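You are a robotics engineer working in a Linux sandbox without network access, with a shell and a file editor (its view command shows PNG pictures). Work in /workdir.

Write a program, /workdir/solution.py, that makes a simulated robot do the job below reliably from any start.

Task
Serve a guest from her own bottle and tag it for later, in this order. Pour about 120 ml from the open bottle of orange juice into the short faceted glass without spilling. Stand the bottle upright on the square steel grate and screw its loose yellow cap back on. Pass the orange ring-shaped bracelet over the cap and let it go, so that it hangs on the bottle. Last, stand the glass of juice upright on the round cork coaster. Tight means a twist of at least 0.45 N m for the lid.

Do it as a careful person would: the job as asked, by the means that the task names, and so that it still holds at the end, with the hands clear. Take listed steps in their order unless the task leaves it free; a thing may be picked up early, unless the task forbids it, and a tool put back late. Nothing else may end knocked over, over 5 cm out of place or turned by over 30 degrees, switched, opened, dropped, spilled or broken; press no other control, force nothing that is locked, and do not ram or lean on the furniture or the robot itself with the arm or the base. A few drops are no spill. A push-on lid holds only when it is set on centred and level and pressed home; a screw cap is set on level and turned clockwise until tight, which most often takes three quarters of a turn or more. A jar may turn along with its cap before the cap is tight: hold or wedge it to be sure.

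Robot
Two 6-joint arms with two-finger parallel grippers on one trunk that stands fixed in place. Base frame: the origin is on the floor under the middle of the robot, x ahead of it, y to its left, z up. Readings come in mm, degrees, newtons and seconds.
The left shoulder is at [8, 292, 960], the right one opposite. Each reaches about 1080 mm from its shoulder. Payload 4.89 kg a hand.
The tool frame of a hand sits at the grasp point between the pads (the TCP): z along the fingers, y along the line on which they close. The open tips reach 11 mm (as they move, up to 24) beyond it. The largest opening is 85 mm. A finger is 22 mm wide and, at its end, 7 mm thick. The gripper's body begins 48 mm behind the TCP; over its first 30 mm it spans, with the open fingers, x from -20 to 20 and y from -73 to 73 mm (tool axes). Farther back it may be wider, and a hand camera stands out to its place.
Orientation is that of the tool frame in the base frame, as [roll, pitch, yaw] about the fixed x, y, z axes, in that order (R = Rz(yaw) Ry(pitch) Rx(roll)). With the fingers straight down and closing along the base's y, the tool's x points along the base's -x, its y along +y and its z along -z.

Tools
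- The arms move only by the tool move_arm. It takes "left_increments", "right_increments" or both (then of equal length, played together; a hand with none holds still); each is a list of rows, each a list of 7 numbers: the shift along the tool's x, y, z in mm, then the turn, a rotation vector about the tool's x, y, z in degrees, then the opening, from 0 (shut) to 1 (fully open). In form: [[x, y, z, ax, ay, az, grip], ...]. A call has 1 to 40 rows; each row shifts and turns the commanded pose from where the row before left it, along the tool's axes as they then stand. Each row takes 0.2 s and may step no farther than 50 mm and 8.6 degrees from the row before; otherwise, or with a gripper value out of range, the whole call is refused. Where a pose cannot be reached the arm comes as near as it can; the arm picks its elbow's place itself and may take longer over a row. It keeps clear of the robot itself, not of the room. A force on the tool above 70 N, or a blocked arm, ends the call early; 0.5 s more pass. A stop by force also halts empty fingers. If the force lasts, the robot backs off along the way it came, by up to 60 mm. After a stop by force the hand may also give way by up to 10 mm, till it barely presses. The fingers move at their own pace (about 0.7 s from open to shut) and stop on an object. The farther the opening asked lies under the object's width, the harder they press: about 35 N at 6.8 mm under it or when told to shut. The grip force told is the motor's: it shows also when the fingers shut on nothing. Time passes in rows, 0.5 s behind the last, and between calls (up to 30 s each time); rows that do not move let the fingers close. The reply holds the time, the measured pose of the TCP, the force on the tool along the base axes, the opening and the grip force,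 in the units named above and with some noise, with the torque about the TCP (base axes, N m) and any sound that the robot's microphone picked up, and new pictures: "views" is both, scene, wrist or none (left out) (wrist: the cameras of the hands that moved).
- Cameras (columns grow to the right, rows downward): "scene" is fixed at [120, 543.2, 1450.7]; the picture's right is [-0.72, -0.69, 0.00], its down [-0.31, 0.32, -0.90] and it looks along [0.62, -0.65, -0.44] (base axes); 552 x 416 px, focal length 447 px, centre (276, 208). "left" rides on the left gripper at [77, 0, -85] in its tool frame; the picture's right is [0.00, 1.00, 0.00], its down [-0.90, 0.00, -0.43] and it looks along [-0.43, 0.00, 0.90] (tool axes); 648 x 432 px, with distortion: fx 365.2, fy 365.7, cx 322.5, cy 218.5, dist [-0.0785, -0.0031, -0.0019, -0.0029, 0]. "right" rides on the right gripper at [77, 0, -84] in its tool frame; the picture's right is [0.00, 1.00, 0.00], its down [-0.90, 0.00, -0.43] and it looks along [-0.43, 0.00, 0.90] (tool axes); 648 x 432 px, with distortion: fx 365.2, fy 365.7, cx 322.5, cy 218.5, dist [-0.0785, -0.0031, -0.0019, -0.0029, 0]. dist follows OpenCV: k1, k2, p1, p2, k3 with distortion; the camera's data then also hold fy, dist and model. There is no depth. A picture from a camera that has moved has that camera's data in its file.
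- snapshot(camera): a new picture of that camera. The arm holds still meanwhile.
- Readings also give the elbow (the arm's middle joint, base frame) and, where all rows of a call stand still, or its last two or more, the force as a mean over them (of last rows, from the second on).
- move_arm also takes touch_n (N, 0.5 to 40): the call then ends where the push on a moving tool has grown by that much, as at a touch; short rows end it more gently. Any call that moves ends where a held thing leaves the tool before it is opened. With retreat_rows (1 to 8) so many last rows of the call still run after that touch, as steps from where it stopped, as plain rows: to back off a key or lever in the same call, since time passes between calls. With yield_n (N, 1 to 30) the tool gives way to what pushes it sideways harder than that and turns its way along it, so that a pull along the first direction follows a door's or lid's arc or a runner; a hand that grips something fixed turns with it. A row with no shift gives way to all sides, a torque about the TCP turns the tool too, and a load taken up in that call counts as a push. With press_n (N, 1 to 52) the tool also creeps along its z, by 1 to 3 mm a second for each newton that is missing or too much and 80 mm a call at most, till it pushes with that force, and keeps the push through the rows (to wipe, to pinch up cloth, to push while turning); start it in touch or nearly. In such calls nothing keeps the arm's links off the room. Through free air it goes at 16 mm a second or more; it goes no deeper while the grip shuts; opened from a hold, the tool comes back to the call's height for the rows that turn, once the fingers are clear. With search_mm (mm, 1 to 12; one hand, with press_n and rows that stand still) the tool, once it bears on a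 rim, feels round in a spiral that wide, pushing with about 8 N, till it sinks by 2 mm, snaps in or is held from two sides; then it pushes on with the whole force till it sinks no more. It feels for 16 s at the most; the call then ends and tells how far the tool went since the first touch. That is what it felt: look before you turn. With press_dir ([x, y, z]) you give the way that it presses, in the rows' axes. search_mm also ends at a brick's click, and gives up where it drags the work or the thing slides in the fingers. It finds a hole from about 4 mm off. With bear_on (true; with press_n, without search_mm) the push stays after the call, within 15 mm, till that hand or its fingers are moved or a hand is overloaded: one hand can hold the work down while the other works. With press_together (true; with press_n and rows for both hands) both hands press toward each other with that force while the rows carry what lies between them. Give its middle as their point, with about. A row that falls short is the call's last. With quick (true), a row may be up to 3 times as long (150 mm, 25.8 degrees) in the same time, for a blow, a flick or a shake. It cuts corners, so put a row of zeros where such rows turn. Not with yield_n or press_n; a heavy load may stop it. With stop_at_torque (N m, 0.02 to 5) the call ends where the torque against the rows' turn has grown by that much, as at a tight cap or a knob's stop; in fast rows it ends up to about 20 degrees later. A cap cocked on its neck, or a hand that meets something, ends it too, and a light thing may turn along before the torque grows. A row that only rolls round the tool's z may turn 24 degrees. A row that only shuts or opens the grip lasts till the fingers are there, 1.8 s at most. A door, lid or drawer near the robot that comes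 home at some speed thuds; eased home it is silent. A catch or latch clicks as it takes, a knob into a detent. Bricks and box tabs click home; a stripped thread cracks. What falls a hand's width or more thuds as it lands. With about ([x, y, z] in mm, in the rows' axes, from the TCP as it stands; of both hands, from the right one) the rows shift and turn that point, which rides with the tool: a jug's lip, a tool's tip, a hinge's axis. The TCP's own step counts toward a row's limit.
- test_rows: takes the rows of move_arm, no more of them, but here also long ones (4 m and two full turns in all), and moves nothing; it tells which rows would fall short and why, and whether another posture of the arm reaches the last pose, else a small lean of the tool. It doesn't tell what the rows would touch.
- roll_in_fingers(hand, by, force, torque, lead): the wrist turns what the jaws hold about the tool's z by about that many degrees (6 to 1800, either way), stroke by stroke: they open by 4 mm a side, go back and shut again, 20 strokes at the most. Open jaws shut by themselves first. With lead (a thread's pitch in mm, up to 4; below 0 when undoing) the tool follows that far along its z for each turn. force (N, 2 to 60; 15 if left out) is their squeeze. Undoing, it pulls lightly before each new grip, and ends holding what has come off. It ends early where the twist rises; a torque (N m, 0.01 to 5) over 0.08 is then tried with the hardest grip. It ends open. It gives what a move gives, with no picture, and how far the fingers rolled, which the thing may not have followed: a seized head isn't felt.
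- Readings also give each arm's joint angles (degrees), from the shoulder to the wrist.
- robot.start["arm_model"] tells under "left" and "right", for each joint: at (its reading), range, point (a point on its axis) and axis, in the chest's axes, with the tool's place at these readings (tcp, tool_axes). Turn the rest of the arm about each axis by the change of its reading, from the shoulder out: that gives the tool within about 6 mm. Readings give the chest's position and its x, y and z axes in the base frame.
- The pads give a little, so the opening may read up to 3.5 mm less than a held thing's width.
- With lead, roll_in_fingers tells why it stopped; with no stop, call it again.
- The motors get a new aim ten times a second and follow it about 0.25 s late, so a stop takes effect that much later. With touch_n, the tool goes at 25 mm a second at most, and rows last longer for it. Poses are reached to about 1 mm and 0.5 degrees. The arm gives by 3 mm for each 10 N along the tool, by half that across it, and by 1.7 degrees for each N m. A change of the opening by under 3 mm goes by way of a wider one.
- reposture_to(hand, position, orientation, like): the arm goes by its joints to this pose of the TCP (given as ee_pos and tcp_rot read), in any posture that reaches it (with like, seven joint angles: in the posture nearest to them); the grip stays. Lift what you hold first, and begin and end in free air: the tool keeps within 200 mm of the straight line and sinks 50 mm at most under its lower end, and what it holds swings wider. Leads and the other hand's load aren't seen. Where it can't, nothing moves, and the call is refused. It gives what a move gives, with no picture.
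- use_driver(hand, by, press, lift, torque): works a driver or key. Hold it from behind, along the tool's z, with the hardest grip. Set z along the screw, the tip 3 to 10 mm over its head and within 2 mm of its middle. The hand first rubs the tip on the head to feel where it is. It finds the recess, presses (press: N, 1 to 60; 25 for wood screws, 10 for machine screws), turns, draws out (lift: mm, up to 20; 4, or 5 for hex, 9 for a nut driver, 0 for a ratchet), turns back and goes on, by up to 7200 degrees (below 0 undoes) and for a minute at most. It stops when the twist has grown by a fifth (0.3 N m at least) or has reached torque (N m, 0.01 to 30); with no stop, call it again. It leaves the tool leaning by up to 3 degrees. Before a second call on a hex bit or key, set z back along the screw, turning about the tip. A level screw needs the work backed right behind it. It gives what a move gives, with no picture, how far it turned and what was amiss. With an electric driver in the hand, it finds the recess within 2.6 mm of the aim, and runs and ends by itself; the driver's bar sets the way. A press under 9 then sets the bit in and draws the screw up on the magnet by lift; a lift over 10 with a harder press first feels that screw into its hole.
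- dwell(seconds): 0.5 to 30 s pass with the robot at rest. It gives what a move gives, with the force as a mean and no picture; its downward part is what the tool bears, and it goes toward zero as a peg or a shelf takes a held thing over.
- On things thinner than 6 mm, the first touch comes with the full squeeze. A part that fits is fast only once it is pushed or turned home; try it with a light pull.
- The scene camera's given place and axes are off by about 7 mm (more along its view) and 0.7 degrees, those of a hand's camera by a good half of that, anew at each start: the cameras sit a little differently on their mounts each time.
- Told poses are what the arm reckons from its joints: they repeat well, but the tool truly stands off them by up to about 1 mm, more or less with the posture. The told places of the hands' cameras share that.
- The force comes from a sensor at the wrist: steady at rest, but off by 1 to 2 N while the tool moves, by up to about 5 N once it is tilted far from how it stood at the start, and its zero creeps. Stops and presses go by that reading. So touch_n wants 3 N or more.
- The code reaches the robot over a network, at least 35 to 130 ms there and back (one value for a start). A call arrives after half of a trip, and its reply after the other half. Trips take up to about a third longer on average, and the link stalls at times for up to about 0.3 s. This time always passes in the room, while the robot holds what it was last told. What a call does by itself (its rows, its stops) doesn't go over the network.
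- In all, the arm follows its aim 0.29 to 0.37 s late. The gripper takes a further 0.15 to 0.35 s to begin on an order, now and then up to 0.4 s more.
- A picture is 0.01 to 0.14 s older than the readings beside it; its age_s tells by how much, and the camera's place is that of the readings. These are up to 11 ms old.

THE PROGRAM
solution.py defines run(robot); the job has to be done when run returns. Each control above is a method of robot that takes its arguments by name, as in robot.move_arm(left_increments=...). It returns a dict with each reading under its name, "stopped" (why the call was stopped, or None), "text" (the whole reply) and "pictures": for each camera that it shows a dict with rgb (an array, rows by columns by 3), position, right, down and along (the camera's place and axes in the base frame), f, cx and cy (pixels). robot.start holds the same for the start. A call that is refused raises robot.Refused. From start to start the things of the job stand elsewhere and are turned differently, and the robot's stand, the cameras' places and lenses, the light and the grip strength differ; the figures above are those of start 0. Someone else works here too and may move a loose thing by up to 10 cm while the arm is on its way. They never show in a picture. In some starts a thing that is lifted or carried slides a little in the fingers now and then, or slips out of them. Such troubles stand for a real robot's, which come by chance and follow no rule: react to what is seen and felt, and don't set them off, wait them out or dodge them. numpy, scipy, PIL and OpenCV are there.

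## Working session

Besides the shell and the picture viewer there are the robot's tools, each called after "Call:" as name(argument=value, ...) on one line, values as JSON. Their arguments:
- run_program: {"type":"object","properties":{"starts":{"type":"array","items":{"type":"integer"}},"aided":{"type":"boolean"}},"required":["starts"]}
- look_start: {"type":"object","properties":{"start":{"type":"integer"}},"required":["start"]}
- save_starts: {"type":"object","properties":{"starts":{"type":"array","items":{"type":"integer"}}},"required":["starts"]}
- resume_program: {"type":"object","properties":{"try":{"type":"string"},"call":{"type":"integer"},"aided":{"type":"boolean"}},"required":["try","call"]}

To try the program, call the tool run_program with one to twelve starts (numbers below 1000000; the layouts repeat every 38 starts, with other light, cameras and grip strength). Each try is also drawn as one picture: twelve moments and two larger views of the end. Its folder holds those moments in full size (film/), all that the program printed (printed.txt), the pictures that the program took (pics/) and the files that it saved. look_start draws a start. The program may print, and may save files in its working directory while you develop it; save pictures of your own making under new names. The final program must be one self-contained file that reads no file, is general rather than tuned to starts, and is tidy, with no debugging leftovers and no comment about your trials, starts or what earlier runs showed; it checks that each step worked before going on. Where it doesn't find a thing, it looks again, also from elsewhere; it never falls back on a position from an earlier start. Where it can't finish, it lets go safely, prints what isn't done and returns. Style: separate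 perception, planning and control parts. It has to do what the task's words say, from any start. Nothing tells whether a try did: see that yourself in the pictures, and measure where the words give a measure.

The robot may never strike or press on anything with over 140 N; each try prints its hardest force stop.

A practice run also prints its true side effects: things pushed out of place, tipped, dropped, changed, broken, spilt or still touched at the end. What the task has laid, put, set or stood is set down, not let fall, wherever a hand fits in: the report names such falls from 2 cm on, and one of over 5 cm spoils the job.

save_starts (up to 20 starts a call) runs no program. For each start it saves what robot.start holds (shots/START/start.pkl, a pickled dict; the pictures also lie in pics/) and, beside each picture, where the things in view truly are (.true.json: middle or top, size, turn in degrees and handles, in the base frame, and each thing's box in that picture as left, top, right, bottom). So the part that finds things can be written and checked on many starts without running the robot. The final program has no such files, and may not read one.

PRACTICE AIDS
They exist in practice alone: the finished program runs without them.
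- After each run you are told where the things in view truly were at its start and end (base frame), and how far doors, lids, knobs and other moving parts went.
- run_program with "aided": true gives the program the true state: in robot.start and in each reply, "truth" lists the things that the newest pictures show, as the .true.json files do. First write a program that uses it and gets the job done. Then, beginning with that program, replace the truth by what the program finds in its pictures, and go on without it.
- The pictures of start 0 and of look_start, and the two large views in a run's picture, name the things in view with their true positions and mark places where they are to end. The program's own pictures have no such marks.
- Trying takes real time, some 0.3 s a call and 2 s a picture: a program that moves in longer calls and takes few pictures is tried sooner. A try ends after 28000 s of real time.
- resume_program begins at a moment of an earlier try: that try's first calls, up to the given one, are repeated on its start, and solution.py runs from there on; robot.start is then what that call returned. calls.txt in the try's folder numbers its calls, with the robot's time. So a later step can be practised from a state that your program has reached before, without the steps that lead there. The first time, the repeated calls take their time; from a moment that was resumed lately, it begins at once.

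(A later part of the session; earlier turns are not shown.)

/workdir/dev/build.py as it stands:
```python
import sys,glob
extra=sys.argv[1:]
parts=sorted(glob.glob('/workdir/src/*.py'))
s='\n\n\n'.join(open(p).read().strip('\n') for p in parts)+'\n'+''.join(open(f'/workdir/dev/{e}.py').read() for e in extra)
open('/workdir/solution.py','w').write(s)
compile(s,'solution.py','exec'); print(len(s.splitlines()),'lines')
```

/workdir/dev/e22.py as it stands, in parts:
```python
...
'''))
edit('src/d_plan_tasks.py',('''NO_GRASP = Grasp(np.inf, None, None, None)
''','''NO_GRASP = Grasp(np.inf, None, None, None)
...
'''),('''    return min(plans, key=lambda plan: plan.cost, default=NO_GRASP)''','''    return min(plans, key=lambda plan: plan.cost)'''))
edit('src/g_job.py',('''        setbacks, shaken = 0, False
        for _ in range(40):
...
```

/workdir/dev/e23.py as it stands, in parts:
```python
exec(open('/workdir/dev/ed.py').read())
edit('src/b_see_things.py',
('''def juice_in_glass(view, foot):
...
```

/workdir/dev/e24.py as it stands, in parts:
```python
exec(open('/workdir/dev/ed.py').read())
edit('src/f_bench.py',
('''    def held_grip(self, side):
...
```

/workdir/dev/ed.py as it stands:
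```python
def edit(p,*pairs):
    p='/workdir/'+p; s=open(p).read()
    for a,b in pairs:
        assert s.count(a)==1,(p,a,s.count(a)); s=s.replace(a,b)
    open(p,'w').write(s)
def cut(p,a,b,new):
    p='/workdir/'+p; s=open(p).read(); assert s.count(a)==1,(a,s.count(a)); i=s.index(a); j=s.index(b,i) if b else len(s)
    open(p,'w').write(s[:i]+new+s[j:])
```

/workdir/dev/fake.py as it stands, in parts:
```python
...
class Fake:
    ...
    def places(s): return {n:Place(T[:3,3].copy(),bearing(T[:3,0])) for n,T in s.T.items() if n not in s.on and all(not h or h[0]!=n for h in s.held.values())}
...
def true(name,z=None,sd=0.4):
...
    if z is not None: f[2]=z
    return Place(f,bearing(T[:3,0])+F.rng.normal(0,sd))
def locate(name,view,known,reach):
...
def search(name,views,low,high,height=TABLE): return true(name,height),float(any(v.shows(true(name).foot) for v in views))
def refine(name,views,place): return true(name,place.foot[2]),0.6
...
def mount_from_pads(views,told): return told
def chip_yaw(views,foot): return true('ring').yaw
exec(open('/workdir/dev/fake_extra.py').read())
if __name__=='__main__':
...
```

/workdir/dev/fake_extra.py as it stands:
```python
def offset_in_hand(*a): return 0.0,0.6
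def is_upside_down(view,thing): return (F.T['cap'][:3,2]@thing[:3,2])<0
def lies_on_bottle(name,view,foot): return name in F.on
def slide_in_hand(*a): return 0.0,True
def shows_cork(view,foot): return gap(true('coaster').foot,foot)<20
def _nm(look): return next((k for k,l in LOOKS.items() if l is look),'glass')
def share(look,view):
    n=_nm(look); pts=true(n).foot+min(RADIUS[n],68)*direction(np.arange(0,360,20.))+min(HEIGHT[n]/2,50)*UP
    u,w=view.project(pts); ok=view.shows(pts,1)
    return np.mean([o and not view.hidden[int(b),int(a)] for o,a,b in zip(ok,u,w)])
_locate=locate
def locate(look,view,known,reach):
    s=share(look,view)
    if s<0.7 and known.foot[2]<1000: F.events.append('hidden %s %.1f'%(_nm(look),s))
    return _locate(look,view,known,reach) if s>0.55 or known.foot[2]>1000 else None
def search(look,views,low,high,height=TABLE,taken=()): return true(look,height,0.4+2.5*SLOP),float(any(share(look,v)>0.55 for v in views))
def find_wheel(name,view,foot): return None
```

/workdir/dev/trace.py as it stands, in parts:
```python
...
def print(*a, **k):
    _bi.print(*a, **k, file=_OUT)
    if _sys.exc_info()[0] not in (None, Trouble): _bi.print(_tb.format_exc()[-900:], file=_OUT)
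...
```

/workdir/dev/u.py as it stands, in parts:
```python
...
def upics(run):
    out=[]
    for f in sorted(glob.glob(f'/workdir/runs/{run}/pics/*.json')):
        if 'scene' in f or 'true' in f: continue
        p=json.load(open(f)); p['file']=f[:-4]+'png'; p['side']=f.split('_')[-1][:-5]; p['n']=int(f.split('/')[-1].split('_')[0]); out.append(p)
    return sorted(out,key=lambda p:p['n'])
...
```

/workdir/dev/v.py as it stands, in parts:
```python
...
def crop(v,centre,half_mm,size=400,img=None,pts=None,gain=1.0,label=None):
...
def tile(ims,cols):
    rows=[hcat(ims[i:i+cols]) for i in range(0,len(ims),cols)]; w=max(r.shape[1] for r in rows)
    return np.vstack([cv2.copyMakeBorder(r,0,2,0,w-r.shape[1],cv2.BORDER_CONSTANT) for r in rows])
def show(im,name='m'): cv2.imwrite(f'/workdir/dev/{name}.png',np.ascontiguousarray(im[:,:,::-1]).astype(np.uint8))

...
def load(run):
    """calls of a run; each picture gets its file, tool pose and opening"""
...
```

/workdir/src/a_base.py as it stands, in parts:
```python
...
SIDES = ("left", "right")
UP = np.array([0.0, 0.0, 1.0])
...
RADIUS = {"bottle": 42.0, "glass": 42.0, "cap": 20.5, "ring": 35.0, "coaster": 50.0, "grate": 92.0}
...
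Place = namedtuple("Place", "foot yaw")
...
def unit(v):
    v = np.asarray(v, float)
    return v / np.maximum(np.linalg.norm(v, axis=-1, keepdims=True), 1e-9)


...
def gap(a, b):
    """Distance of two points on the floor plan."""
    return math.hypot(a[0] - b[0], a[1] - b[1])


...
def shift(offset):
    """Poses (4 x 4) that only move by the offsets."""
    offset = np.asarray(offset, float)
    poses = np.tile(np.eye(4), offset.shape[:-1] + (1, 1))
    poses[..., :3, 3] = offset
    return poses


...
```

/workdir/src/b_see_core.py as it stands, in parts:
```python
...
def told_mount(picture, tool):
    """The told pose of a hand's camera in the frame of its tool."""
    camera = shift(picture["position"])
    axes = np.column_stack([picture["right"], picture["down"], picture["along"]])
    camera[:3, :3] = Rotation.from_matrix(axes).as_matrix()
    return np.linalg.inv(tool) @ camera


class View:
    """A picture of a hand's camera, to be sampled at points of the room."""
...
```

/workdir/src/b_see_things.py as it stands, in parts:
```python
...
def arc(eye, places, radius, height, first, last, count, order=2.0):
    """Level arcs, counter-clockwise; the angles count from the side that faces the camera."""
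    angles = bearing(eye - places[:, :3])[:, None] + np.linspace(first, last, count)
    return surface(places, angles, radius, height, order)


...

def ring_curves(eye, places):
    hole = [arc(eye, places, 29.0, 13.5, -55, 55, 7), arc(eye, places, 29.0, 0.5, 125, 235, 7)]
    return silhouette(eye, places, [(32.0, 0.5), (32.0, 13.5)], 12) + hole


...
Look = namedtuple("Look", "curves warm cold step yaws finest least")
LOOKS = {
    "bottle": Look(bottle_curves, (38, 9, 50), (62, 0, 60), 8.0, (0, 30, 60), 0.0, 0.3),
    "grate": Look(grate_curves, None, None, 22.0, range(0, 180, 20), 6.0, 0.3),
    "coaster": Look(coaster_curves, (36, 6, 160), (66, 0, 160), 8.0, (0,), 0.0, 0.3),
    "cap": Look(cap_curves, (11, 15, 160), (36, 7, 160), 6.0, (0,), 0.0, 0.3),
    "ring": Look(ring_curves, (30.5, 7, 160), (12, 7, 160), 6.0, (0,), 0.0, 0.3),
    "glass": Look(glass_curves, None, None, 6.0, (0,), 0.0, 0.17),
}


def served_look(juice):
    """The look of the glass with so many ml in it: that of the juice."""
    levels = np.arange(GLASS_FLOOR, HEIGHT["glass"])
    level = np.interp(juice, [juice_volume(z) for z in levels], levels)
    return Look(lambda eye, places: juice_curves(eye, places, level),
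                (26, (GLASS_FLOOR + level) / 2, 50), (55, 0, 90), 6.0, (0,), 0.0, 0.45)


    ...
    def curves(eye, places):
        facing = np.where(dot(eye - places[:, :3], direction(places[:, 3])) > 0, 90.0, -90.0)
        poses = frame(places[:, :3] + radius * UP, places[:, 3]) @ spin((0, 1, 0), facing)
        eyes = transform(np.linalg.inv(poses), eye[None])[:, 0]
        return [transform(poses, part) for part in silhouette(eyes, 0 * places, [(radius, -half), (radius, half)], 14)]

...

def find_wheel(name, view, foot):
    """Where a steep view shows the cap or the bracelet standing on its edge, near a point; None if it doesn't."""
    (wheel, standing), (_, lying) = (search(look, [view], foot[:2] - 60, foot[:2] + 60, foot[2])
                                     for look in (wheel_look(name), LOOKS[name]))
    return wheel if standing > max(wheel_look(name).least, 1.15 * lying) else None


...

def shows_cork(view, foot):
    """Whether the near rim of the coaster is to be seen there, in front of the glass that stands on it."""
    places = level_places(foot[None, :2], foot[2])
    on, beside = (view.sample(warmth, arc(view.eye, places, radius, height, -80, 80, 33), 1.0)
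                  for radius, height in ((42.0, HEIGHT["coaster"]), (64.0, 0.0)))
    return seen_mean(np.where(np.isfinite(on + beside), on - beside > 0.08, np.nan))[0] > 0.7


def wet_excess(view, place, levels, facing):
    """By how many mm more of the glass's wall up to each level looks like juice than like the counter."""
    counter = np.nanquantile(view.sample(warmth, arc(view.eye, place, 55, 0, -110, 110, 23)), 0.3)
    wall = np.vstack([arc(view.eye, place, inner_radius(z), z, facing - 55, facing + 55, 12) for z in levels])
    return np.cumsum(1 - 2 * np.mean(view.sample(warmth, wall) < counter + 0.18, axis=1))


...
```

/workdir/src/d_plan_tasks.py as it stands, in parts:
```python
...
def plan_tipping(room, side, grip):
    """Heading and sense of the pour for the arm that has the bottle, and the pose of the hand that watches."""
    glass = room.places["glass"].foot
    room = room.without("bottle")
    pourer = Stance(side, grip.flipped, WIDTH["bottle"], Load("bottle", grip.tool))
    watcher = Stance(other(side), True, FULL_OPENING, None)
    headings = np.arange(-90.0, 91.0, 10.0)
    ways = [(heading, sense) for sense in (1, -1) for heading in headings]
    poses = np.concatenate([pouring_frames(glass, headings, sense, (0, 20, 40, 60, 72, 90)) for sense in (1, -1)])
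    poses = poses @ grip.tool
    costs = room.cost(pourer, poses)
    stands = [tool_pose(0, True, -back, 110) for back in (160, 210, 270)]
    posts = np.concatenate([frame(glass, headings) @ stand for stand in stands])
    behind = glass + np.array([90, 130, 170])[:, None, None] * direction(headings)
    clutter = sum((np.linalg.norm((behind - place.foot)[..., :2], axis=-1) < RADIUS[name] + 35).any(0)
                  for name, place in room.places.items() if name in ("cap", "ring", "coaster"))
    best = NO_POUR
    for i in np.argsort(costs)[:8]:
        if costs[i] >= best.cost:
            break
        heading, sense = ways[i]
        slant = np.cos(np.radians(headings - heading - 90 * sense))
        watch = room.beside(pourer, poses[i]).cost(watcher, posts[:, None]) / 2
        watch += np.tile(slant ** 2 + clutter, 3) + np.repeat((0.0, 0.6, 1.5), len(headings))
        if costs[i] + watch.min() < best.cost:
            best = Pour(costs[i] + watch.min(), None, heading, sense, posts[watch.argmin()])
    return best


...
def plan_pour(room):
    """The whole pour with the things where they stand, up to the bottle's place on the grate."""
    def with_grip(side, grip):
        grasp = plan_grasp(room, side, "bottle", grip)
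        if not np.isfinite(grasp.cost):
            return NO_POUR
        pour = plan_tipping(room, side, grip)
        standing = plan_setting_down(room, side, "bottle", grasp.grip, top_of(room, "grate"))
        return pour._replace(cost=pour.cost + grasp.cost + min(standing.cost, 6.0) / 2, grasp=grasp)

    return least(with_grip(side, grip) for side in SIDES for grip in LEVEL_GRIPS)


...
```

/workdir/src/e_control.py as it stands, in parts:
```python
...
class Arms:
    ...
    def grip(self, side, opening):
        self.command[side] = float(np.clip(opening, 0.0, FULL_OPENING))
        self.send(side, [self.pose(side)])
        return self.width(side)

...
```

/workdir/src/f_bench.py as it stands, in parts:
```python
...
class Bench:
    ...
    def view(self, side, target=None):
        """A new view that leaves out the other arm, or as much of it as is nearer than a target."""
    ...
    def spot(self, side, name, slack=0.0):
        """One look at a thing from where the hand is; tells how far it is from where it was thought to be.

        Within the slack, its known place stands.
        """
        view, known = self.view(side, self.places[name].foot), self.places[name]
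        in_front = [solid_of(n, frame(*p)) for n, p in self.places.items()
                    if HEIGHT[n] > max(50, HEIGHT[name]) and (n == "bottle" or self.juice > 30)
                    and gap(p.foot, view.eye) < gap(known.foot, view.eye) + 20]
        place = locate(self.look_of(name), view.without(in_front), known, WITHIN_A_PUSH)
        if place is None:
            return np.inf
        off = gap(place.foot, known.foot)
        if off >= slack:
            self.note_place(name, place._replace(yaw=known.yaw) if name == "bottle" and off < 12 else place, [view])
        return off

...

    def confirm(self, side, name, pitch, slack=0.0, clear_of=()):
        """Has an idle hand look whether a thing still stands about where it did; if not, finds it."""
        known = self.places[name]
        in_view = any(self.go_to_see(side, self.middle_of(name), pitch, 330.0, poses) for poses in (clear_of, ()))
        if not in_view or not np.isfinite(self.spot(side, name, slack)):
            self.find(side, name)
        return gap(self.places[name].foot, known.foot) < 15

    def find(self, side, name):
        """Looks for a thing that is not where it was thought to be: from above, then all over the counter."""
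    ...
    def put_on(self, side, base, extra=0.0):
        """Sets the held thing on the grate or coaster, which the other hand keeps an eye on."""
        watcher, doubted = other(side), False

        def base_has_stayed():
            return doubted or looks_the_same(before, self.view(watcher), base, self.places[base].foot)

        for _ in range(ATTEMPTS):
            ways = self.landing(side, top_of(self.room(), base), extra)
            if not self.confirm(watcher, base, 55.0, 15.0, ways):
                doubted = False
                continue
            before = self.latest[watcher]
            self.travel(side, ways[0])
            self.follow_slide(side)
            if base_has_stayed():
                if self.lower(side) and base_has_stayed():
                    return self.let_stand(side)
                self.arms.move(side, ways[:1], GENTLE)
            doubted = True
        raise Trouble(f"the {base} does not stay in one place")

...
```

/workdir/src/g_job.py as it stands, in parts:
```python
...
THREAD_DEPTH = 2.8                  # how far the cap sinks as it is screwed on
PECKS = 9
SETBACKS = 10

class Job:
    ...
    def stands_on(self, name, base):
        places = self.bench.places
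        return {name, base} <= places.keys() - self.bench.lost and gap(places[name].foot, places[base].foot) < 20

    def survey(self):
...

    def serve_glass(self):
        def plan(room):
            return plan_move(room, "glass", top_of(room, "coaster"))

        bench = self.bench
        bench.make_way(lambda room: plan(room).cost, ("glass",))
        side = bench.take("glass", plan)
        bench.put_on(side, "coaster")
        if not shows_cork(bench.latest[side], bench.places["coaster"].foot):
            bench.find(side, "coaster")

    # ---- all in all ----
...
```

```bash
cd /workdir; cat > dev/t100.py <<'E'
exec(open('/workdir/dev/u.py').read())
import os
warnings.simplefilter('ignore')
out=[]
for run in sorted(os.listdir('/workdir/runs')):
    if run[:3] not in ('026','028','029'): continue
    P=upics(run)
    if run=='029_start2033': P=[p for p in P if p['n']<=238]
    if run=='026_start2009': P=[p for p in P if p['n']<=262]
    if run in ('026_start2007','028_start2021'): continue
    told={}
    for p in P[:2]:
        cam=told_mount(p,np.eye(4)); T=np.diag([-1.,1,-1,1]); T[:3,3]=cam[:3,3]-T[:3,:3]@np.array([77,0,-84.5]); told[p['side']]=np.linalg.inv(T)@cam
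    def mk(p,m=None):
        cam=told_mount(p,np.eye(4)); q=dict(p,rgb=cv2.imread(p['file'])[:,:,::-1]); v=View(q,cam@np.linalg.inv(told[p['side']]),85.,told[p['side']] if m is None else m); v.side=p['side']; v.n=p['n']; return v
    M={s:mount_from_pads([mk(p) for p in P[2:] if p['side']==s][:4] if False else [mk(p) for p in [q for q in P[2:] if q['side']==s][:4]],told[s]) for s in SIDES}
    last=P[-1]; w=[p for p in P if p['side']!=last['side']][-3:]
    v=mk(last,M[last['side']])
    z=unit(v.tool[:3,2]*[1,1,0]); g0=v.tool[:3,3]+130*z; g0[2]=906
    g=locate(served_look(117),v,Place(g0,0.),60)
    c=None
    for p in w:
        u=mk(p,M[p['side']]); c0=g0.copy(); c0[2]=900
        if g is not None: c0[:2]=g.foot[:2]
        c=search(LOOKS['coaster'],[u],c0[:2]-40,c0[:2]+40)
        if c[1]>0.4: break
    print(run,last['n'],None if g is None else g.foot,c[0].foot,'%.2f'%c[1],flush=True)
    if g is not None: out.append(dict(run=run,n=last['n'],file=last['file'],pic=last,tool=v.tool,opening=85.,mount=M[last['side']],F={'glass':(g.foot,0),'coaster':(c[0].foot,0)},juice=117))
pickle.dump(out,open('/workdir/dev/served_u.pkl','wb'))
E
python dev/t100.py
```

```text
026_start2000 243 [780.612 313.64  906.   ] [782.652 312.68  900.   ] 0.76
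026_start2001 277 [584.151 286.139 906.   ] [584.551 284.399 900.   ] 0.72
026_start2002 245 [654.654  -1.882 906.   ] [656.564  -1.732 900.   ] 0.76
026_start2003 287 [771.419 289.168 906.   ] [774.629 292.408 900.   ] 0.74
026_start2004 259 [430.059 266.006 906.   ] [438.459 268.726 900.   ] 0.71
026_start2005 282 [618.907 169.284 906.   ] [621.417 171.684 900.   ] 0.74
026_start2006 362 [846.344 222.315 906.   ] [847.554 223.305 900.   ] 0.71
026_start2008 259 [744.424 234.669 906.   ] [747.214 232.809 900.   ] 0.75
026_start2009 262 [1057.806  243.842  906.   ] [1065.956  239.242  900.   ] 0.73
026_start2010 241 [530.497 150.358 906.   ] [529.317 149.708 900.   ] 0.74
026_start2011 248 [817.913 334.57  906.   ] [820.373 331.26  900.   ] 0.70
028_start2012 248 [460.945 392.542 906.   ] [463.655 393.162 900.   ] 0.74
028_start2013 234 [902.282  74.34  906.   ] [902.892  76.01  900.   ] 0.74
028_start2014 274 [833.782 299.603 906.   ] [839.332 301.143 900.   ] 0.70
028_start2015 287 [882.202 334.57  906.   ] [882.972 335.62  900.   ] 0.75
028_start2016 237 [629.974 176.457 906.   ] [630.654 173.737 900.   ] 0.73
028_start2017 274 [614.708 328.812 906.   ] [617.728 330.792 900.   ] 0.73
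028_start2018 249 [632.806 184.842 906.   ] [634.266 186.572 900.   ] 0.75
028_start2019 251 [676.1   189.356 906.   ] [680.67  193.156 900.   ] 0.71
028_start2020 243 [603.035 378.006 906.   ] [609.785 380.966 900.   ] 0.69
028_start2022 311 [780.622 152.451 906.   ] [779.292 151.891 900.   ] 0.73
028_start2023 253 [876.537 305.037 906.   ] [877.087 301.357 900.   ] 0.69
029_start2024 227 [685.299 198.767 906.   ] [689.069 195.157 900.   ] 0.75
029_start2025 267 [508.451 273.255 906.   ] [512.611 271.805 900.   ] 0.72
029_start2026 244 [973.217 156.274 906.   ] [970.477 155.344 900.   ] 0.74
029_start2027 352 [723.171 346.362 906.   ] [724.221 350.352 900.   ] 0.75
029_start2028 278 [808.284 234.469 906.   ] [810.224 233.689 900.   ] 0.74
029_start2029 239 [448.105  77.363 906.   ] [444.465  78.413 900.   ] 0.75
029_start2030 267 [636.933 176.59  906.   ] [639.373 176.99  900.   ] 0.74
029_start2031 260 [639.017 148.255 906.   ] [639.507 148.815 900.   ] 0.72
029_start2032 327 [589.327 159.268 906.   ] [595.437 161.158 900.   ] 0.73
029_start2033 238 [1017.44  488.55  906.  ] [1016.11  491.14  900.  ] 0.75
029_start2034 235 [975.737 218.687 906.   ] [996.457 214.447 900.   ] 0.75
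029_start2035 262 [809.51  236.491 906.   ] [808.25  237.541 900.   ] 0.73
```

```bash
cd /workdir; cat > dev/t101.py <<'E'
exec(open('/workdir/dev/v.py').read())
warnings.simplefilter('ignore')
D=pickle.load(open('/workdir/dev/served.pkl','rb'))+pickle.load(open('/workdir/dev/served_u.pkl','rb'))
def mk(d):
    p=dict(d['pic']); p['rgb']=cv2.imread(d['file'])[:,:,::-1]; return View(p,d['tool'],d['opening'],d['mount'])
RIM=Look(lambda eye,places:[arc(eye,places,50,0.5,-100,100,21)],(44,6,80),(64,0,80),6.0,(0,),0.0,0.3)
ims=[]
for d in D:
    v=mk(d); g=d['F']['glass'][0]; k=Place(np.r_[g[:2],900.],0.)
    st=refine(RIM,[v],k); mv=search(RIM,[v],k.foot[:2]-45,k.foot[:2]+45)
    if g[2]>903:
        c=d['F']['coaster'][0]
        print('ON ',d['run'],d['n'],'glass-coaster %.1f'%gap(g,c),'| stay %.2f err %.1f'%(st[1],gap(st[0].foot,c)),'| moved %.2f err %.1f'%(mv[1],gap(mv[0].foot,c)),'glass-rim %.1f'%gap(mv[0].foot,g))
        if d['run'] in('029_start2033','026_start2009','029_start2034','026_start2004'):
            ims.append(crop(v,g+20*UP,90,400,pts=RIM.curves(v.eye,np.r_[mv[0].foot,0][None])[0],label=d['run']))
    else: print('OFF',d['run'],d['n'],'%.2f %.2f'%(st[1],mv[1]),'%.0f'%gap(mv[0].foot,g))
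show(tile(ims,4))
E
python dev/t101.py
```

```text
OFF 012_start20 181 0.13 0.29 23
OFF 012_start20 186 0.26 0.43 83
OFF 012_start20 189 0.08 0.47 78
OFF 012_start20 199 0.04 0.50 69
OFF 012_start20 202 0.35 0.39 30
OFF 012_start20 204 0.34 0.34 23
ON  012_start20 217 glass-coaster 2.2 | stay 0.74 err 2.1 | moved 0.74 err 2.2 glass-rim 4.4
OFF 012_start3 182 0.22 0.37 20
OFF 012_start3 185 0.20 0.36 20
ON  012_start3 199 glass-coaster 5.8 | stay 0.75 err 1.4 | moved 0.75 err 1.2 glass-rim 7.0
OFF 012_start8 188 0.50 0.50 20
OFF 012_start8 190 0.47 0.69 70
ON  012_start8 203 glass-coaster 1.4 | stay 0.73 err 0.2 | moved 0.73 err 0.1 glass-rim 1.3
OFF 015_start38 215 0.19 0.34 20
OFF 015_start38 218 0.14 0.34 20
ON  015_start38 242 glass-coaster 1.4 | stay 0.75 err 0.2 | moved 0.75 err 0.1 glass-rim 1.3
OFF 015_start43 196 0.27 0.31 20
OFF 015_start43 198 0.31 0.31 22
ON  015_start43 219 glass-coaster 4.0 | stay 0.75 err 1.0 | moved 0.75 err 1.0 glass-rim 4.9
OFF 015_start45 231 0.39 0.39 25
OFF 015_start45 233 0.37 0.37 21
ON  015_start45 254 glass-coaster 1.0 | stay 0.75 err 0.4 | moved 0.75 err 0.2 glass-rim 1.2
OFF 015_start51 194 0.18 0.33 19
OFF 015_start51 196 0.15 0.32 20
ON  015_start51 216 glass-coaster 2.2 | stay 0.74 err 0.6 | moved 0.74 err 0.5 glass-rim 2.6
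OFF 015_start52 194 0.38 0.37 22
OFF 015_start52 196 0.37 0.36 21
ON  015_start52 216 glass-coaster 3.6 | stay 0.74 err 0.9 | moved 0.74 err 0.8 glass-rim 4.3
OFF 015_start57 203 0.16 0.41 22
OFF 015_start57 205 0.37 0.37 22
ON  015_start57 225 glass-coaster 2.2 | stay 0.75 err 2.8 | moved 0.76 err 2.8 glass-rim 4.4
OFF 015_start72 217 0.34 0.36 28
OFF 015_start72 219 0.37 0.37 22
ON  015_start72 240 glass-coaster 3.0 | stay 0.74 err 0.7 | moved 0.74 err 0.8 glass-rim 3.8
OFF 016_start44 232 0.16 0.35 21
OFF 016_start44 234 0.34 0.34 20
ON  016_start44 249 glass-coaster 3.6 | stay 0.75 err 1.2 | moved 0.75 err 1.3 glass-rim 4.8
OFF 016_start47 203 0.37 0.37 26
OFF 016_start47 205 0.38 0.38 23
OFF 016_start49 223 0.14 0.29 20
OFF 016_start49 225 0.14 0.29 23
ON  016_start49 241 glass-coaster 2.2 | stay 0.74 err 1.1 | moved 0.74 err 1.0 glass-rim 3.2
OFF 016_start54 174 0.38 0.38 22
OFF 016_start54 176 0.39 0.73 69
ON  016_start54 190 glass-coaster 1.0 | stay 0.74 err 1.4 | moved 0.74 err 1.3 glass-rim 2.3
OFF 016_start55 214 0.37 0.37 20
OFF 016_start55 217 0.34 0.34 25
ON  016_start55 231 glass-coaster 6.0 | stay 0.74 err 1.9 | moved 0.74 err 2.0 glass-rim 8.0
ON  016_start55 233 glass-coaster 6.0 | stay 0.73 err 2.2 | moved 0.73 err 2.2 glass-rim 8.2
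ON  016_start55 235 glass-coaster 6.0 | stay 0.65 err 1.4 | moved 0.65 err 1.5 glass-rim 7.5
ON  016_start55 238 glass-coaster 6.0 | stay 0.71 err 1.6 | moved 0.71 err 1.5 glass-rim 7.5
ON  016_start55 241 glass-coaster 6.0 | stay 0.71 err 2.0 | moved 0.71 err 2.0 glass-rim 8.0
ON  016_start55 243 glass-coaster 6.0 | stay 0.64 err 0.9 | moved 0.64 err 0.9 glass-rim 6.9
ON  016_start55 252 glass-coaster 6.0 | stay 0.73 err 2.4 | moved 0.73 err 2.3 glass-rim 8.3
ON  016_start55 254 glass-coaster 6.0 | stay 0.67 err 1.1 | moved 0.67 err 1.1 glass-rim 7.1
OFF 016_start56 191 0.14 0.29 24
OFF 016_start56 193 0.29 0.29 21
ON  016_start56 207 glass-coaster 13.5 | stay 0.74 err 1.7 | moved 0.74 err 1.7 glass-rim 15.1
OFF 016_start59 193 0.04 0.30 30
OFF 016_start59 195 0.05 0.32 30
OFF 016_start59 205 0.34 0.34 26
OFF 016_start59 210 0.35 0.43 28
OFF 016_start59 212 0.41 0.41 27
ON  016_start59 230 glass-coaster 1.0 | stay 0.75 err 0.6 | moved 0.75 err 0.7 glass-rim 1.7
OFF 016_start77 233 0.12 0.34 19
OFF 016_start77 235 0.16 0.34 20
ON  016_start77 249 glass-coaster 3.2 | stay 0.75 err 1.7 | moved 0.75 err 1.8 glass-rim 4.5
ON  026_start2000 243 glass-coaster 2.3 | stay 0.75 err 3.3 | moved 0.75 err 3.5 glass-rim 1.2
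ON  026_start2001 277 glass-coaster 1.8 | stay 0.76 err 3.0 | moved 0.76 err 3.0 glass-rim 1.7
ON  026_start2002 245 glass-coaster 1.9 | stay 0.74 err 2.7 | moved 0.75 err 2.7 glass-rim 3.3
ON  026_start2003 287 glass-coaster 4.6 | stay 0.74 err 2.0 | moved 0.74 err 1.9 glass-rim 2.7
ON  026_start2004 259 glass-coaster 8.8 | stay 0.74 err 2.9 | moved 0.74 err 2.8 glass-rim 9.4
ON  026_start2005 282 glass-coaster 3.5 | stay 0.75 err 1.2 | moved 0.75 err 1.1 glass-rim 4.2
ON  026_start2006 362 glass-coaster 1.6 | stay 0.75 err 2.6 | moved 0.75 err 2.6 glass-rim 3.7
ON  026_start2008 259 glass-coaster 3.4 | stay 0.75 err 2.9 | moved 0.75 err 3.0 glass-rim 1.9
ON  026_start2009 262 glass-coaster 9.4 | stay 0.75 err 8.4 | moved 0.75 err 8.4 glass-rim 15.2
ON  026_start2010 241 glass-coaster 1.3 | stay 0.75 err 3.2 | moved 0.75 err 3.1 glass-rim 1.7
ON  026_start2011 248 glass-coaster 4.1 | stay 0.75 err 3.8 | moved 0.75 err 3.9 glass-rim 2.8
ON  028_start2012 248 glass-coaster 2.8 | stay 0.73 err 4.3 | moved 0.73 err 4.1 glass-rim 6.1
ON  028_start2013 234 glass-coaster 1.8 | stay 0.73 err 0.9 | moved 0.73 err 0.9 glass-rim 2.7
ON  028_start2014 274 glass-coaster 5.8 | stay 0.75 err 0.6 | moved 0.74 err 0.5 glass-rim 5.3
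ON  028_start2015 287 glass-coaster 1.3 | stay 0.76 err 0.6 | moved 0.76 err 0.7 glass-rim 1.2
ON  028_start2016 237 glass-coaster 2.8 | stay 0.75 err 1.2 | moved 0.75 err 1.1 glass-rim 1.8
ON  028_start2017 274 glass-coaster 3.6 | stay 0.75 err 3.0 | moved 0.75 err 2.9 glass-rim 6.3
ON  028_start2018 249 glass-coaster 2.3 | stay 0.74 err 2.4 | moved 0.74 err 2.5 glass-rim 3.9
ON  028_start2019 251 glass-coaster 5.9 | stay 0.76 err 4.9 | moved 0.76 err 4.9 glass-rim 5.2
ON  028_start2020 243 glass-coaster 7.4 | stay 0.76 err 3.8 | moved 0.76 err 3.8 glass-rim 4.0
ON  028_start2022 311 glass-coaster 1.4 | stay 0.71 err 4.0 | moved 0.71 err 4.1 glass-rim 2.8
ON  028_start2023 253 glass-coaster 3.7 | stay 0.76 err 4.4 | moved 0.76 err 4.6 glass-rim 2.1
ON  029_start2024 227 glass-coaster 5.2 | stay 0.76 err 3.5 | moved 0.75 err 3.6 glass-rim 2.3
ON  029_start2025 267 glass-coaster 4.4 | stay 0.73 err 1.5 | moved 0.73 err 1.4 glass-rim 3.1
ON  029_start2026 244 glass-coaster 2.9 | stay 0.72 err 3.2 | moved 0.72 err 3.2 glass-rim 1.2
ON  029_start2027 352 glass-coaster 4.1 | stay 0.75 err 3.3 | moved 0.75 err 3.2 glass-rim 0.9
ON  029_start2028 278 glass-coaster 2.1 | stay 0.76 err 1.3 | moved 0.76 err 1.2 glass-rim 2.6
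ON  029_start2029 239 glass-coaster 3.8 | stay 0.75 err 1.6 | moved 0.75 err 1.5 glass-rim 2.6
ON  029_start2030 267 glass-coaster 2.5 | stay 0.74 err 3.3 | moved 0.74 err 3.5 glass-rim 5.3
ON  029_start2031 260 glass-coaster 0.7 | stay 0.76 err 2.5 | moved 0.76 err 2.6 glass-rim 1.9
ON  029_start2032 327 glass-coaster 6.4 | stay 0.73 err 3.7 | moved 0.73 err 3.6 glass-rim 9.9
ON  029_start2033 238 glass-coaster 2.9 | stay 0.73 err 14.7 | moved 0.74 err 14.6 glass-rim 17.4
ON  029_start2034 235 glass-coaster 21.1 | stay 0.75 err 11.3 | moved 0.75 err 11.2 glass-rim 10.7
ON  029_start2035 262 glass-coaster 1.6 | stay 0.75 err 2.9 | moved 0.75 err 3.0 glass-rim 1.7
```

```bash
cd /workdir; cat > dev/t102.py <<'E'
exec(open('/workdir/dev/u.py').read())
D=pickle.load(open('/workdir/dev/served_u.pkl','rb'))
for d in D:
    P=[p for p in upics(d['run']) if p['n']<d['n'] and p['side']!=d['pic']['side']][-4:]
    c=d['F']['coaster'][0]; e=np.array(P[-1]['position'])-c
    print(d['run'],'d %.0f h %.0f q %.2f'%(np.linalg.norm(e),e[2],e@e/e[2]/700),[p['n'] for p in P])
E
python dev/t102.py
```

```text
026_start2000 d 515 h 365 q 1.04 [221, 234, 237, 239]
026_start2001 d 332 h 273 q 0.58 [253, 268, 272, 274]
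026_start2002 d 333 h 274 q 0.58 [223, 236, 240, 242]
026_start2003 d 417 h 239 q 1.04 [243, 279, 282, 284]
026_start2004 d 336 h 274 q 0.59 [196, 249, 254, 256]
026_start2005 d 335 h 274 q 0.59 [240, 273, 277, 279]
026_start2006 d 413 h 239 q 1.02 [340, 353, 356, 358]
026_start2008 d 514 h 422 q 0.90 [238, 251, 254, 256]
026_start2009 d 514 h 296 q 1.27 [238, 254, 257, 259]
026_start2010 d 332 h 274 q 0.58 [216, 232, 235, 237]
026_start2011 d 331 h 194 q 0.81 [222, 239, 242, 245]
028_start2012 d 416 h 377 q 0.66 [193, 235, 238, 241]
028_start2013 d 333 h 236 q 0.67 [213, 225, 229, 231]
028_start2014 d 515 h 296 q 1.28 [248, 265, 268, 270]
028_start2015 d 514 h 365 q 1.04 [266, 278, 281, 284]
028_start2016 d 334 h 273 q 0.58 [174, 226, 231, 233]
028_start2017 d 334 h 274 q 0.58 [251, 265, 269, 271]
028_start2018 d 334 h 273 q 0.58 [228, 241, 244, 246]
028_start2019 d 331 h 273 q 0.57 [204, 241, 246, 248]
028_start2020 d 331 h 234 q 0.67 [220, 234, 238, 240]
028_start2022 d 335 h 274 q 0.58 [288, 302, 305, 308]
028_start2023 d 412 h 239 q 1.01 [227, 244, 247, 250]
029_start2024 d 333 h 274 q 0.58 [168, 219, 222, 224]
029_start2025 d 331 h 273 q 0.57 [217, 258, 262, 264]
029_start2026 d 331 h 191 q 0.82 [220, 236, 239, 241]
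029_start2027 d 335 h 192 q 0.83 [308, 343, 346, 348]
029_start2028 d 333 h 238 q 0.67 [257, 269, 273, 275]
029_start2029 d 333 h 272 q 0.58 [177, 229, 234, 236]
029_start2030 d 333 h 273 q 0.58 [244, 259, 262, 264]
029_start2031 d 332 h 273 q 0.58 [239, 251, 254, 257]
029_start2032 d 333 h 273 q 0.58 [306, 318, 321, 323]
029_start2033 d 731 h 277 q 2.75 [227, 229, 232, 234]
029_start2034 d 522 h 296 q 1.32 [211, 227, 230, 232]
029_start2035 d 413 h 238 q 1.03 [237, 253, 257, 259]
```

View /workdir/dev/m.png

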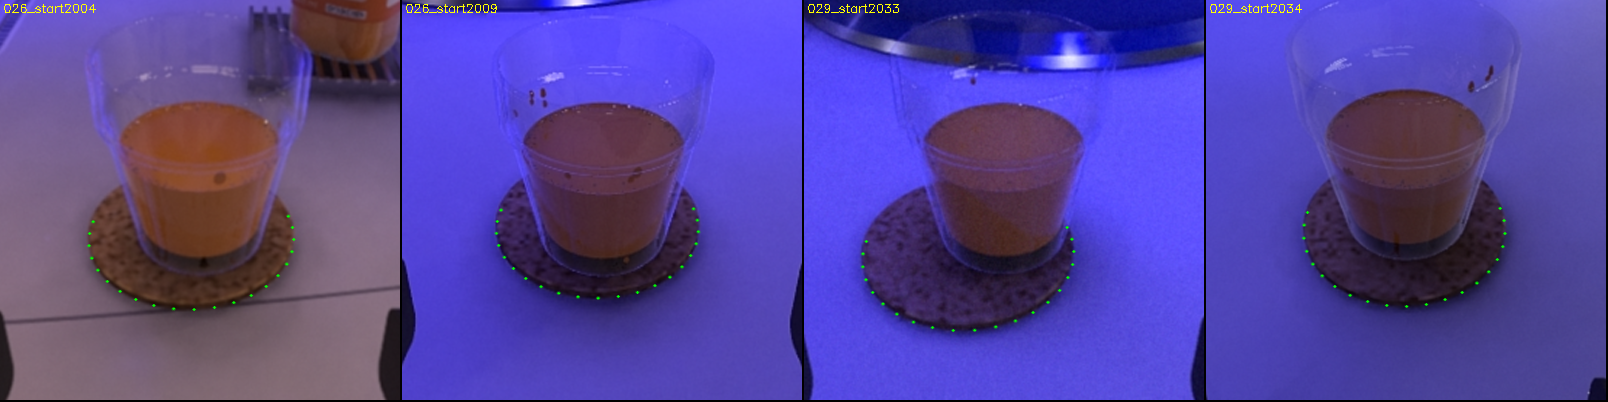

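```bash
cd /workdir; cp -r src dev/src_bak_e; cat > dev/e25.py <<'E'
exec(open('/workdir/dev/ed.py').read())
cut('src/b_see_things.py','def shows_cork(view, foot):','def wet_excess','')
edit('src/b_see_things.py',
('''def ring_curves(eye, places):''','''def near_rim_curves(eye, places):
    return [arc(eye, places, RADIUS["coaster"], 0.5, -100, 100, 21)]


def ring_curves(eye, places):'''),
('''    "glass": Look(glass_curves, None, None, 6.0, (0,), 0.0, 0.17),
}
''','''    "glass": Look(glass_curves, None, None, 6.0, (0,), 0.0, 0.17),
}
COASTER_UNDER_GLASS = Look(near_rim_curves, (44, 6, 80), (64, 0, 80), 6.0, (0,), 0.0, 0.55)
'''),
('''def find_wheel(name, view, foot):''','''def vagueness(view, foot):
    """How many times less exactly than a close and steep one a view tells where a thing stands."""
    sight = view.eye - foot
    return np.clip(sight @ sight / sight[2] / 700, 1.0, 2.5)


def find_wheel(name, view, foot):'''))
edit('src/f_bench.py',
('''        Within the slack, its known place stands.
''','''        Within the slack, which grows as the view gets worse, its known place stands.
'''),
('''        if off >= slack:
''','''        if off >= slack * vagueness(view, known.foot):
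'''),
('''    def confirm(self, side, name, pitch, slack=0.0, clear_of=()):''','''    def confirm(self, side, name, pitch, clear_of):'''),
('''        if not in_view or not np.isfinite(self.spot(side, name, slack)):''','''        if not in_view or not np.isfinite(self.spot(side, name, slack=15.0)):'''),
('''self.confirm(watcher, base, 55.0, 15.0, ways)''','''self.confirm(watcher, base, 55.0, clear_of=ways)'''))
edit('src/g_job.py',
('''PECKS = 9
''','''OFF_CENTRE = {"grate": 20.0, "coaster": 15.0}  # how far from its middle a thing may be left on each
PECKS = 9
'''),
('''        return {name, base} <= places.keys() - self.bench.lost and gap(places[name].foot, places[base].foot) < 20
''','''        known = {name, base} <= places.keys() - self.bench.lost
        return known and gap(places[name].foot, places[base].foot) < OFF_CENTRE[base]
'''),
('''    def serve_glass(self):
''','''    def serve_glass(self):
        """Sets the glass on the coaster, and looks where the coaster's rim shows under it."""
'''),
('''        if not shows_cork(bench.latest[side], bench.places["coaster"].foot):
            bench.find(side, "coaster")
''','''        if coaster := locate(COASTER_UNDER_GLASS, bench.latest[side], bench.places["coaster"], 60.0):
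            bench.places["coaster"] = coaster
        else:
            bench.find(side, "coaster")
'''))
edit('src/d_plan_tasks.py',
('for back in (160, 210, 270)]','for back in (160, 210)]'),
('np.tile(slant ** 2 + clutter, 3) + np.repeat((0.0, 0.6, 1.5), len(headings))','np.tile(slant ** 2 + clutter, 2) + np.repeat((0.0, 0.6), len(headings))'),
('''    """The whole pour with the things where they stand, up to the bottle's place on the grate."""''',
 '''    """The whole pour with the things where they stand, up to the bottle's place on the grate.

    It allows for a grip that comes out a little deep and high.
    """'''),
('''        pour = plan_tipping(room, side, grip)
''','''        pour = plan_tipping(room, side, grip._replace(tool=shift((6, 0, 4)) @ grip.tool))
'''))
edit('dev/fake_extra.py',("def shows_cork(view,foot): return gap(true('coaster').foot,foot)<20\n",""),
("def locate(look,view,known,reach):\n","def locate(look,view,known,reach):\n    if look is COASTER_UNDER_GLASS: return true('coaster') if gap(true('coaster').foot,known.foot)<60 else None\n"))
E
python dev/e25.py && cat dev/fk2.sh && grep -n "def true\|def locate\|def refine\|def search" -A3 dev/fake.py | head -50
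```

```text
cd /workdir
for s in $1; do
SLOP=$4 python dev/fake.py $s $2 $3 $(seq 0 18) > dev/f0.txt 2>&1 &
SLOP=$4 python dev/fake.py $s $2 $3 $(seq 19 37) > dev/f1.txt 2>&1; wait
echo "seed $s ok $(cat dev/f0.txt dev/f1.txt | grep -c ' ok ')"; cat dev/f0.txt dev/f1.txt | sed "s/'Setback: the [a-z]* arm was the held thing left the tool.',\?//g" | grep -E "FAILED|Setback|unreach|FALL|While|Trace" | cut -c1-330
done
83:def true(name,z=None,sd=0.4):
84-    name=name if isinstance(name,str) else next((k for k,l in LOOKS.items() if l is name),'glass'); T=F.T[name]; f=T[:3,3]+F.rng.normal(0,sd,3)*[1,1,0]
85-    if z is not None: f[2]=z
86-    return Place(f,bearing(T[:3,0])+F.rng.normal(0,sd))
87:def locate(name,view,known,reach):
88-    p=true(name,known.foot[2],0.4+SLOP); return p if gap(p.foot,known.foot)<reach*1.2 and view.shows(true(name).foot+10*UP) else None
89:def search(name,views,low,high,height=TABLE): return true(name,height),float(any(v.shows(true(name).foot) for v in views))
90:def refine(name,views,place): return true(name,place.foot[2]),0.6
91-def find_collar(view,foot): p=true('bottle').foot; return p if gap(p,foot)<12 else None
92-def juice_in_glass(view,foot): return F.ml
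93-def looks_the_same(a,b,name,foot): return gap(true(name).foot,foot)<16
```

```bash
cd /workdir; python dev/build.py spy trace >/dev/null; time bash dev/fk2.sh "11" 1 1 1.3; time bash dev/fk2.sh "12" 0 0 1.3
```

```text
seed 11 ok 38
seed 12 ok 38
real	3m24.038s
user	6m18.539s
sys	0m0.915s

real	2m53.550s
user	5m32.351s
sys	0m0.549s
```

```bash
cd /workdir; grep -h "glass holds" runs/02[689]_*/printed.txt | awk '{print $5}' | sort -n | tr '\n' ' '; echo; grep -h "glass holds" runs/02[689]_*/printed.txt | awk '{s+=$5;n++} END{print s/n}'; grep -h "glass holds" runs/029_*/printed.txt | awk '{s+=$5;n++} END{print s/n}'; cat dev/build.py; cat dev/lint.py
```

```text
110 113 114 115 115 115 115 116 116 117 118 118 118 118 119 119 119 120 121 121 121 121 121 122 123 123 123 123 123 123 124 125 125 125 
119.382
119.5
import sys,glob
extra=sys.argv[1:]
parts=sorted(glob.glob('/workdir/src/*.py'))
s='\n\n\n'.join(open(p).read().strip('\n') for p in parts)+'\n'+''.join(open(f'/workdir/dev/{e}.py').read() for e in extra)
open('/workdir/solution.py','w').write(s)
compile(s,'solution.py','exec'); print(len(s.splitlines()),'lines')
import ast,re,collections
s=open('/workdir/solution.py').read(); t=ast.parse(s)
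for i,l in enumerate(s.splitlines(),1):
    if len(l)>120: print('long',i,len(l),l.strip()[:70])
    if l!=l.rstrip(): print('trailing',i)
used=collections.Counter([n.id for n in ast.walk(t) if isinstance(n,ast.Name) and isinstance(n.ctx,ast.Load)]+[n.attr for n in ast.walk(t) if isinstance(n,ast.Attribute) and isinstance(n.ctx,ast.Load)])
defs=[n.name for n in ast.walk(t) if isinstance(n,(ast.FunctionDef,ast.ClassDef))]+[x.id for n in t.body if isinstance(n,ast.Assign) for x in n.targets if isinstance(x,ast.Name)]
defs+=[a.asname or a.name for n in t.body if isinstance(n,(ast.Import,ast.ImportFrom)) for a in n.names]+[n.attr for n in ast.walk(t) if isinstance(n,ast.Attribute) and isinstance(n.ctx,ast.Store)]
print('unused',sorted({d for d in defs if not used[d]}))
import builtins
for f in ast.walk(t):
    if isinstance(f,ast.FunctionDef):
        loads={n.id for n in ast.walk(f) if isinstance(n,ast.Name) and isinstance(n.ctx,ast.Load)}
        st={n.id for n in ast.walk(f) if isinstance(n,ast.Name) and isinstance(n.ctx,ast.Store)}|{a.arg for a in f.args.args}
        if st-loads-{'_','self'}: print('local unused',f.name,st-loads-{'_','self'})
allst={n.id for n in ast.walk(t) if isinstance(n,ast.Name) and isinstance(n.ctx,ast.Store)}|{a.arg for n in ast.walk(t) if isinstance(n,ast.arguments) for a in n.args+[x for x in (n.vararg,n.kwarg) if x]}|set(defs)|set(dir(builtins))|{h.name for h in ast.walk(t) if isinstance(h,ast.ExceptHandler)}
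print('undefined',{n.id for n in ast.walk(t) if isinstance(n,ast.Name)}-allst)
L=s.splitlines()
for n in t.body[1:]:
    if isinstance(n,(ast.FunctionDef,ast.ClassDef)):
        e=n.end_lineno
        if e<len(L) and not (L[e]=='' and L[e+1]=='' and L[e+2]!=''): print('blank lines after',n.name,e)
```

```bash
cd /workdir; python dev/build.py && python dev/lint.py; cp solution.py dev/final_v4.py
```

```text
2399 lines
unused ['__init__', 'run']
local unused grate_curves {'eye'}
undefined set()
```

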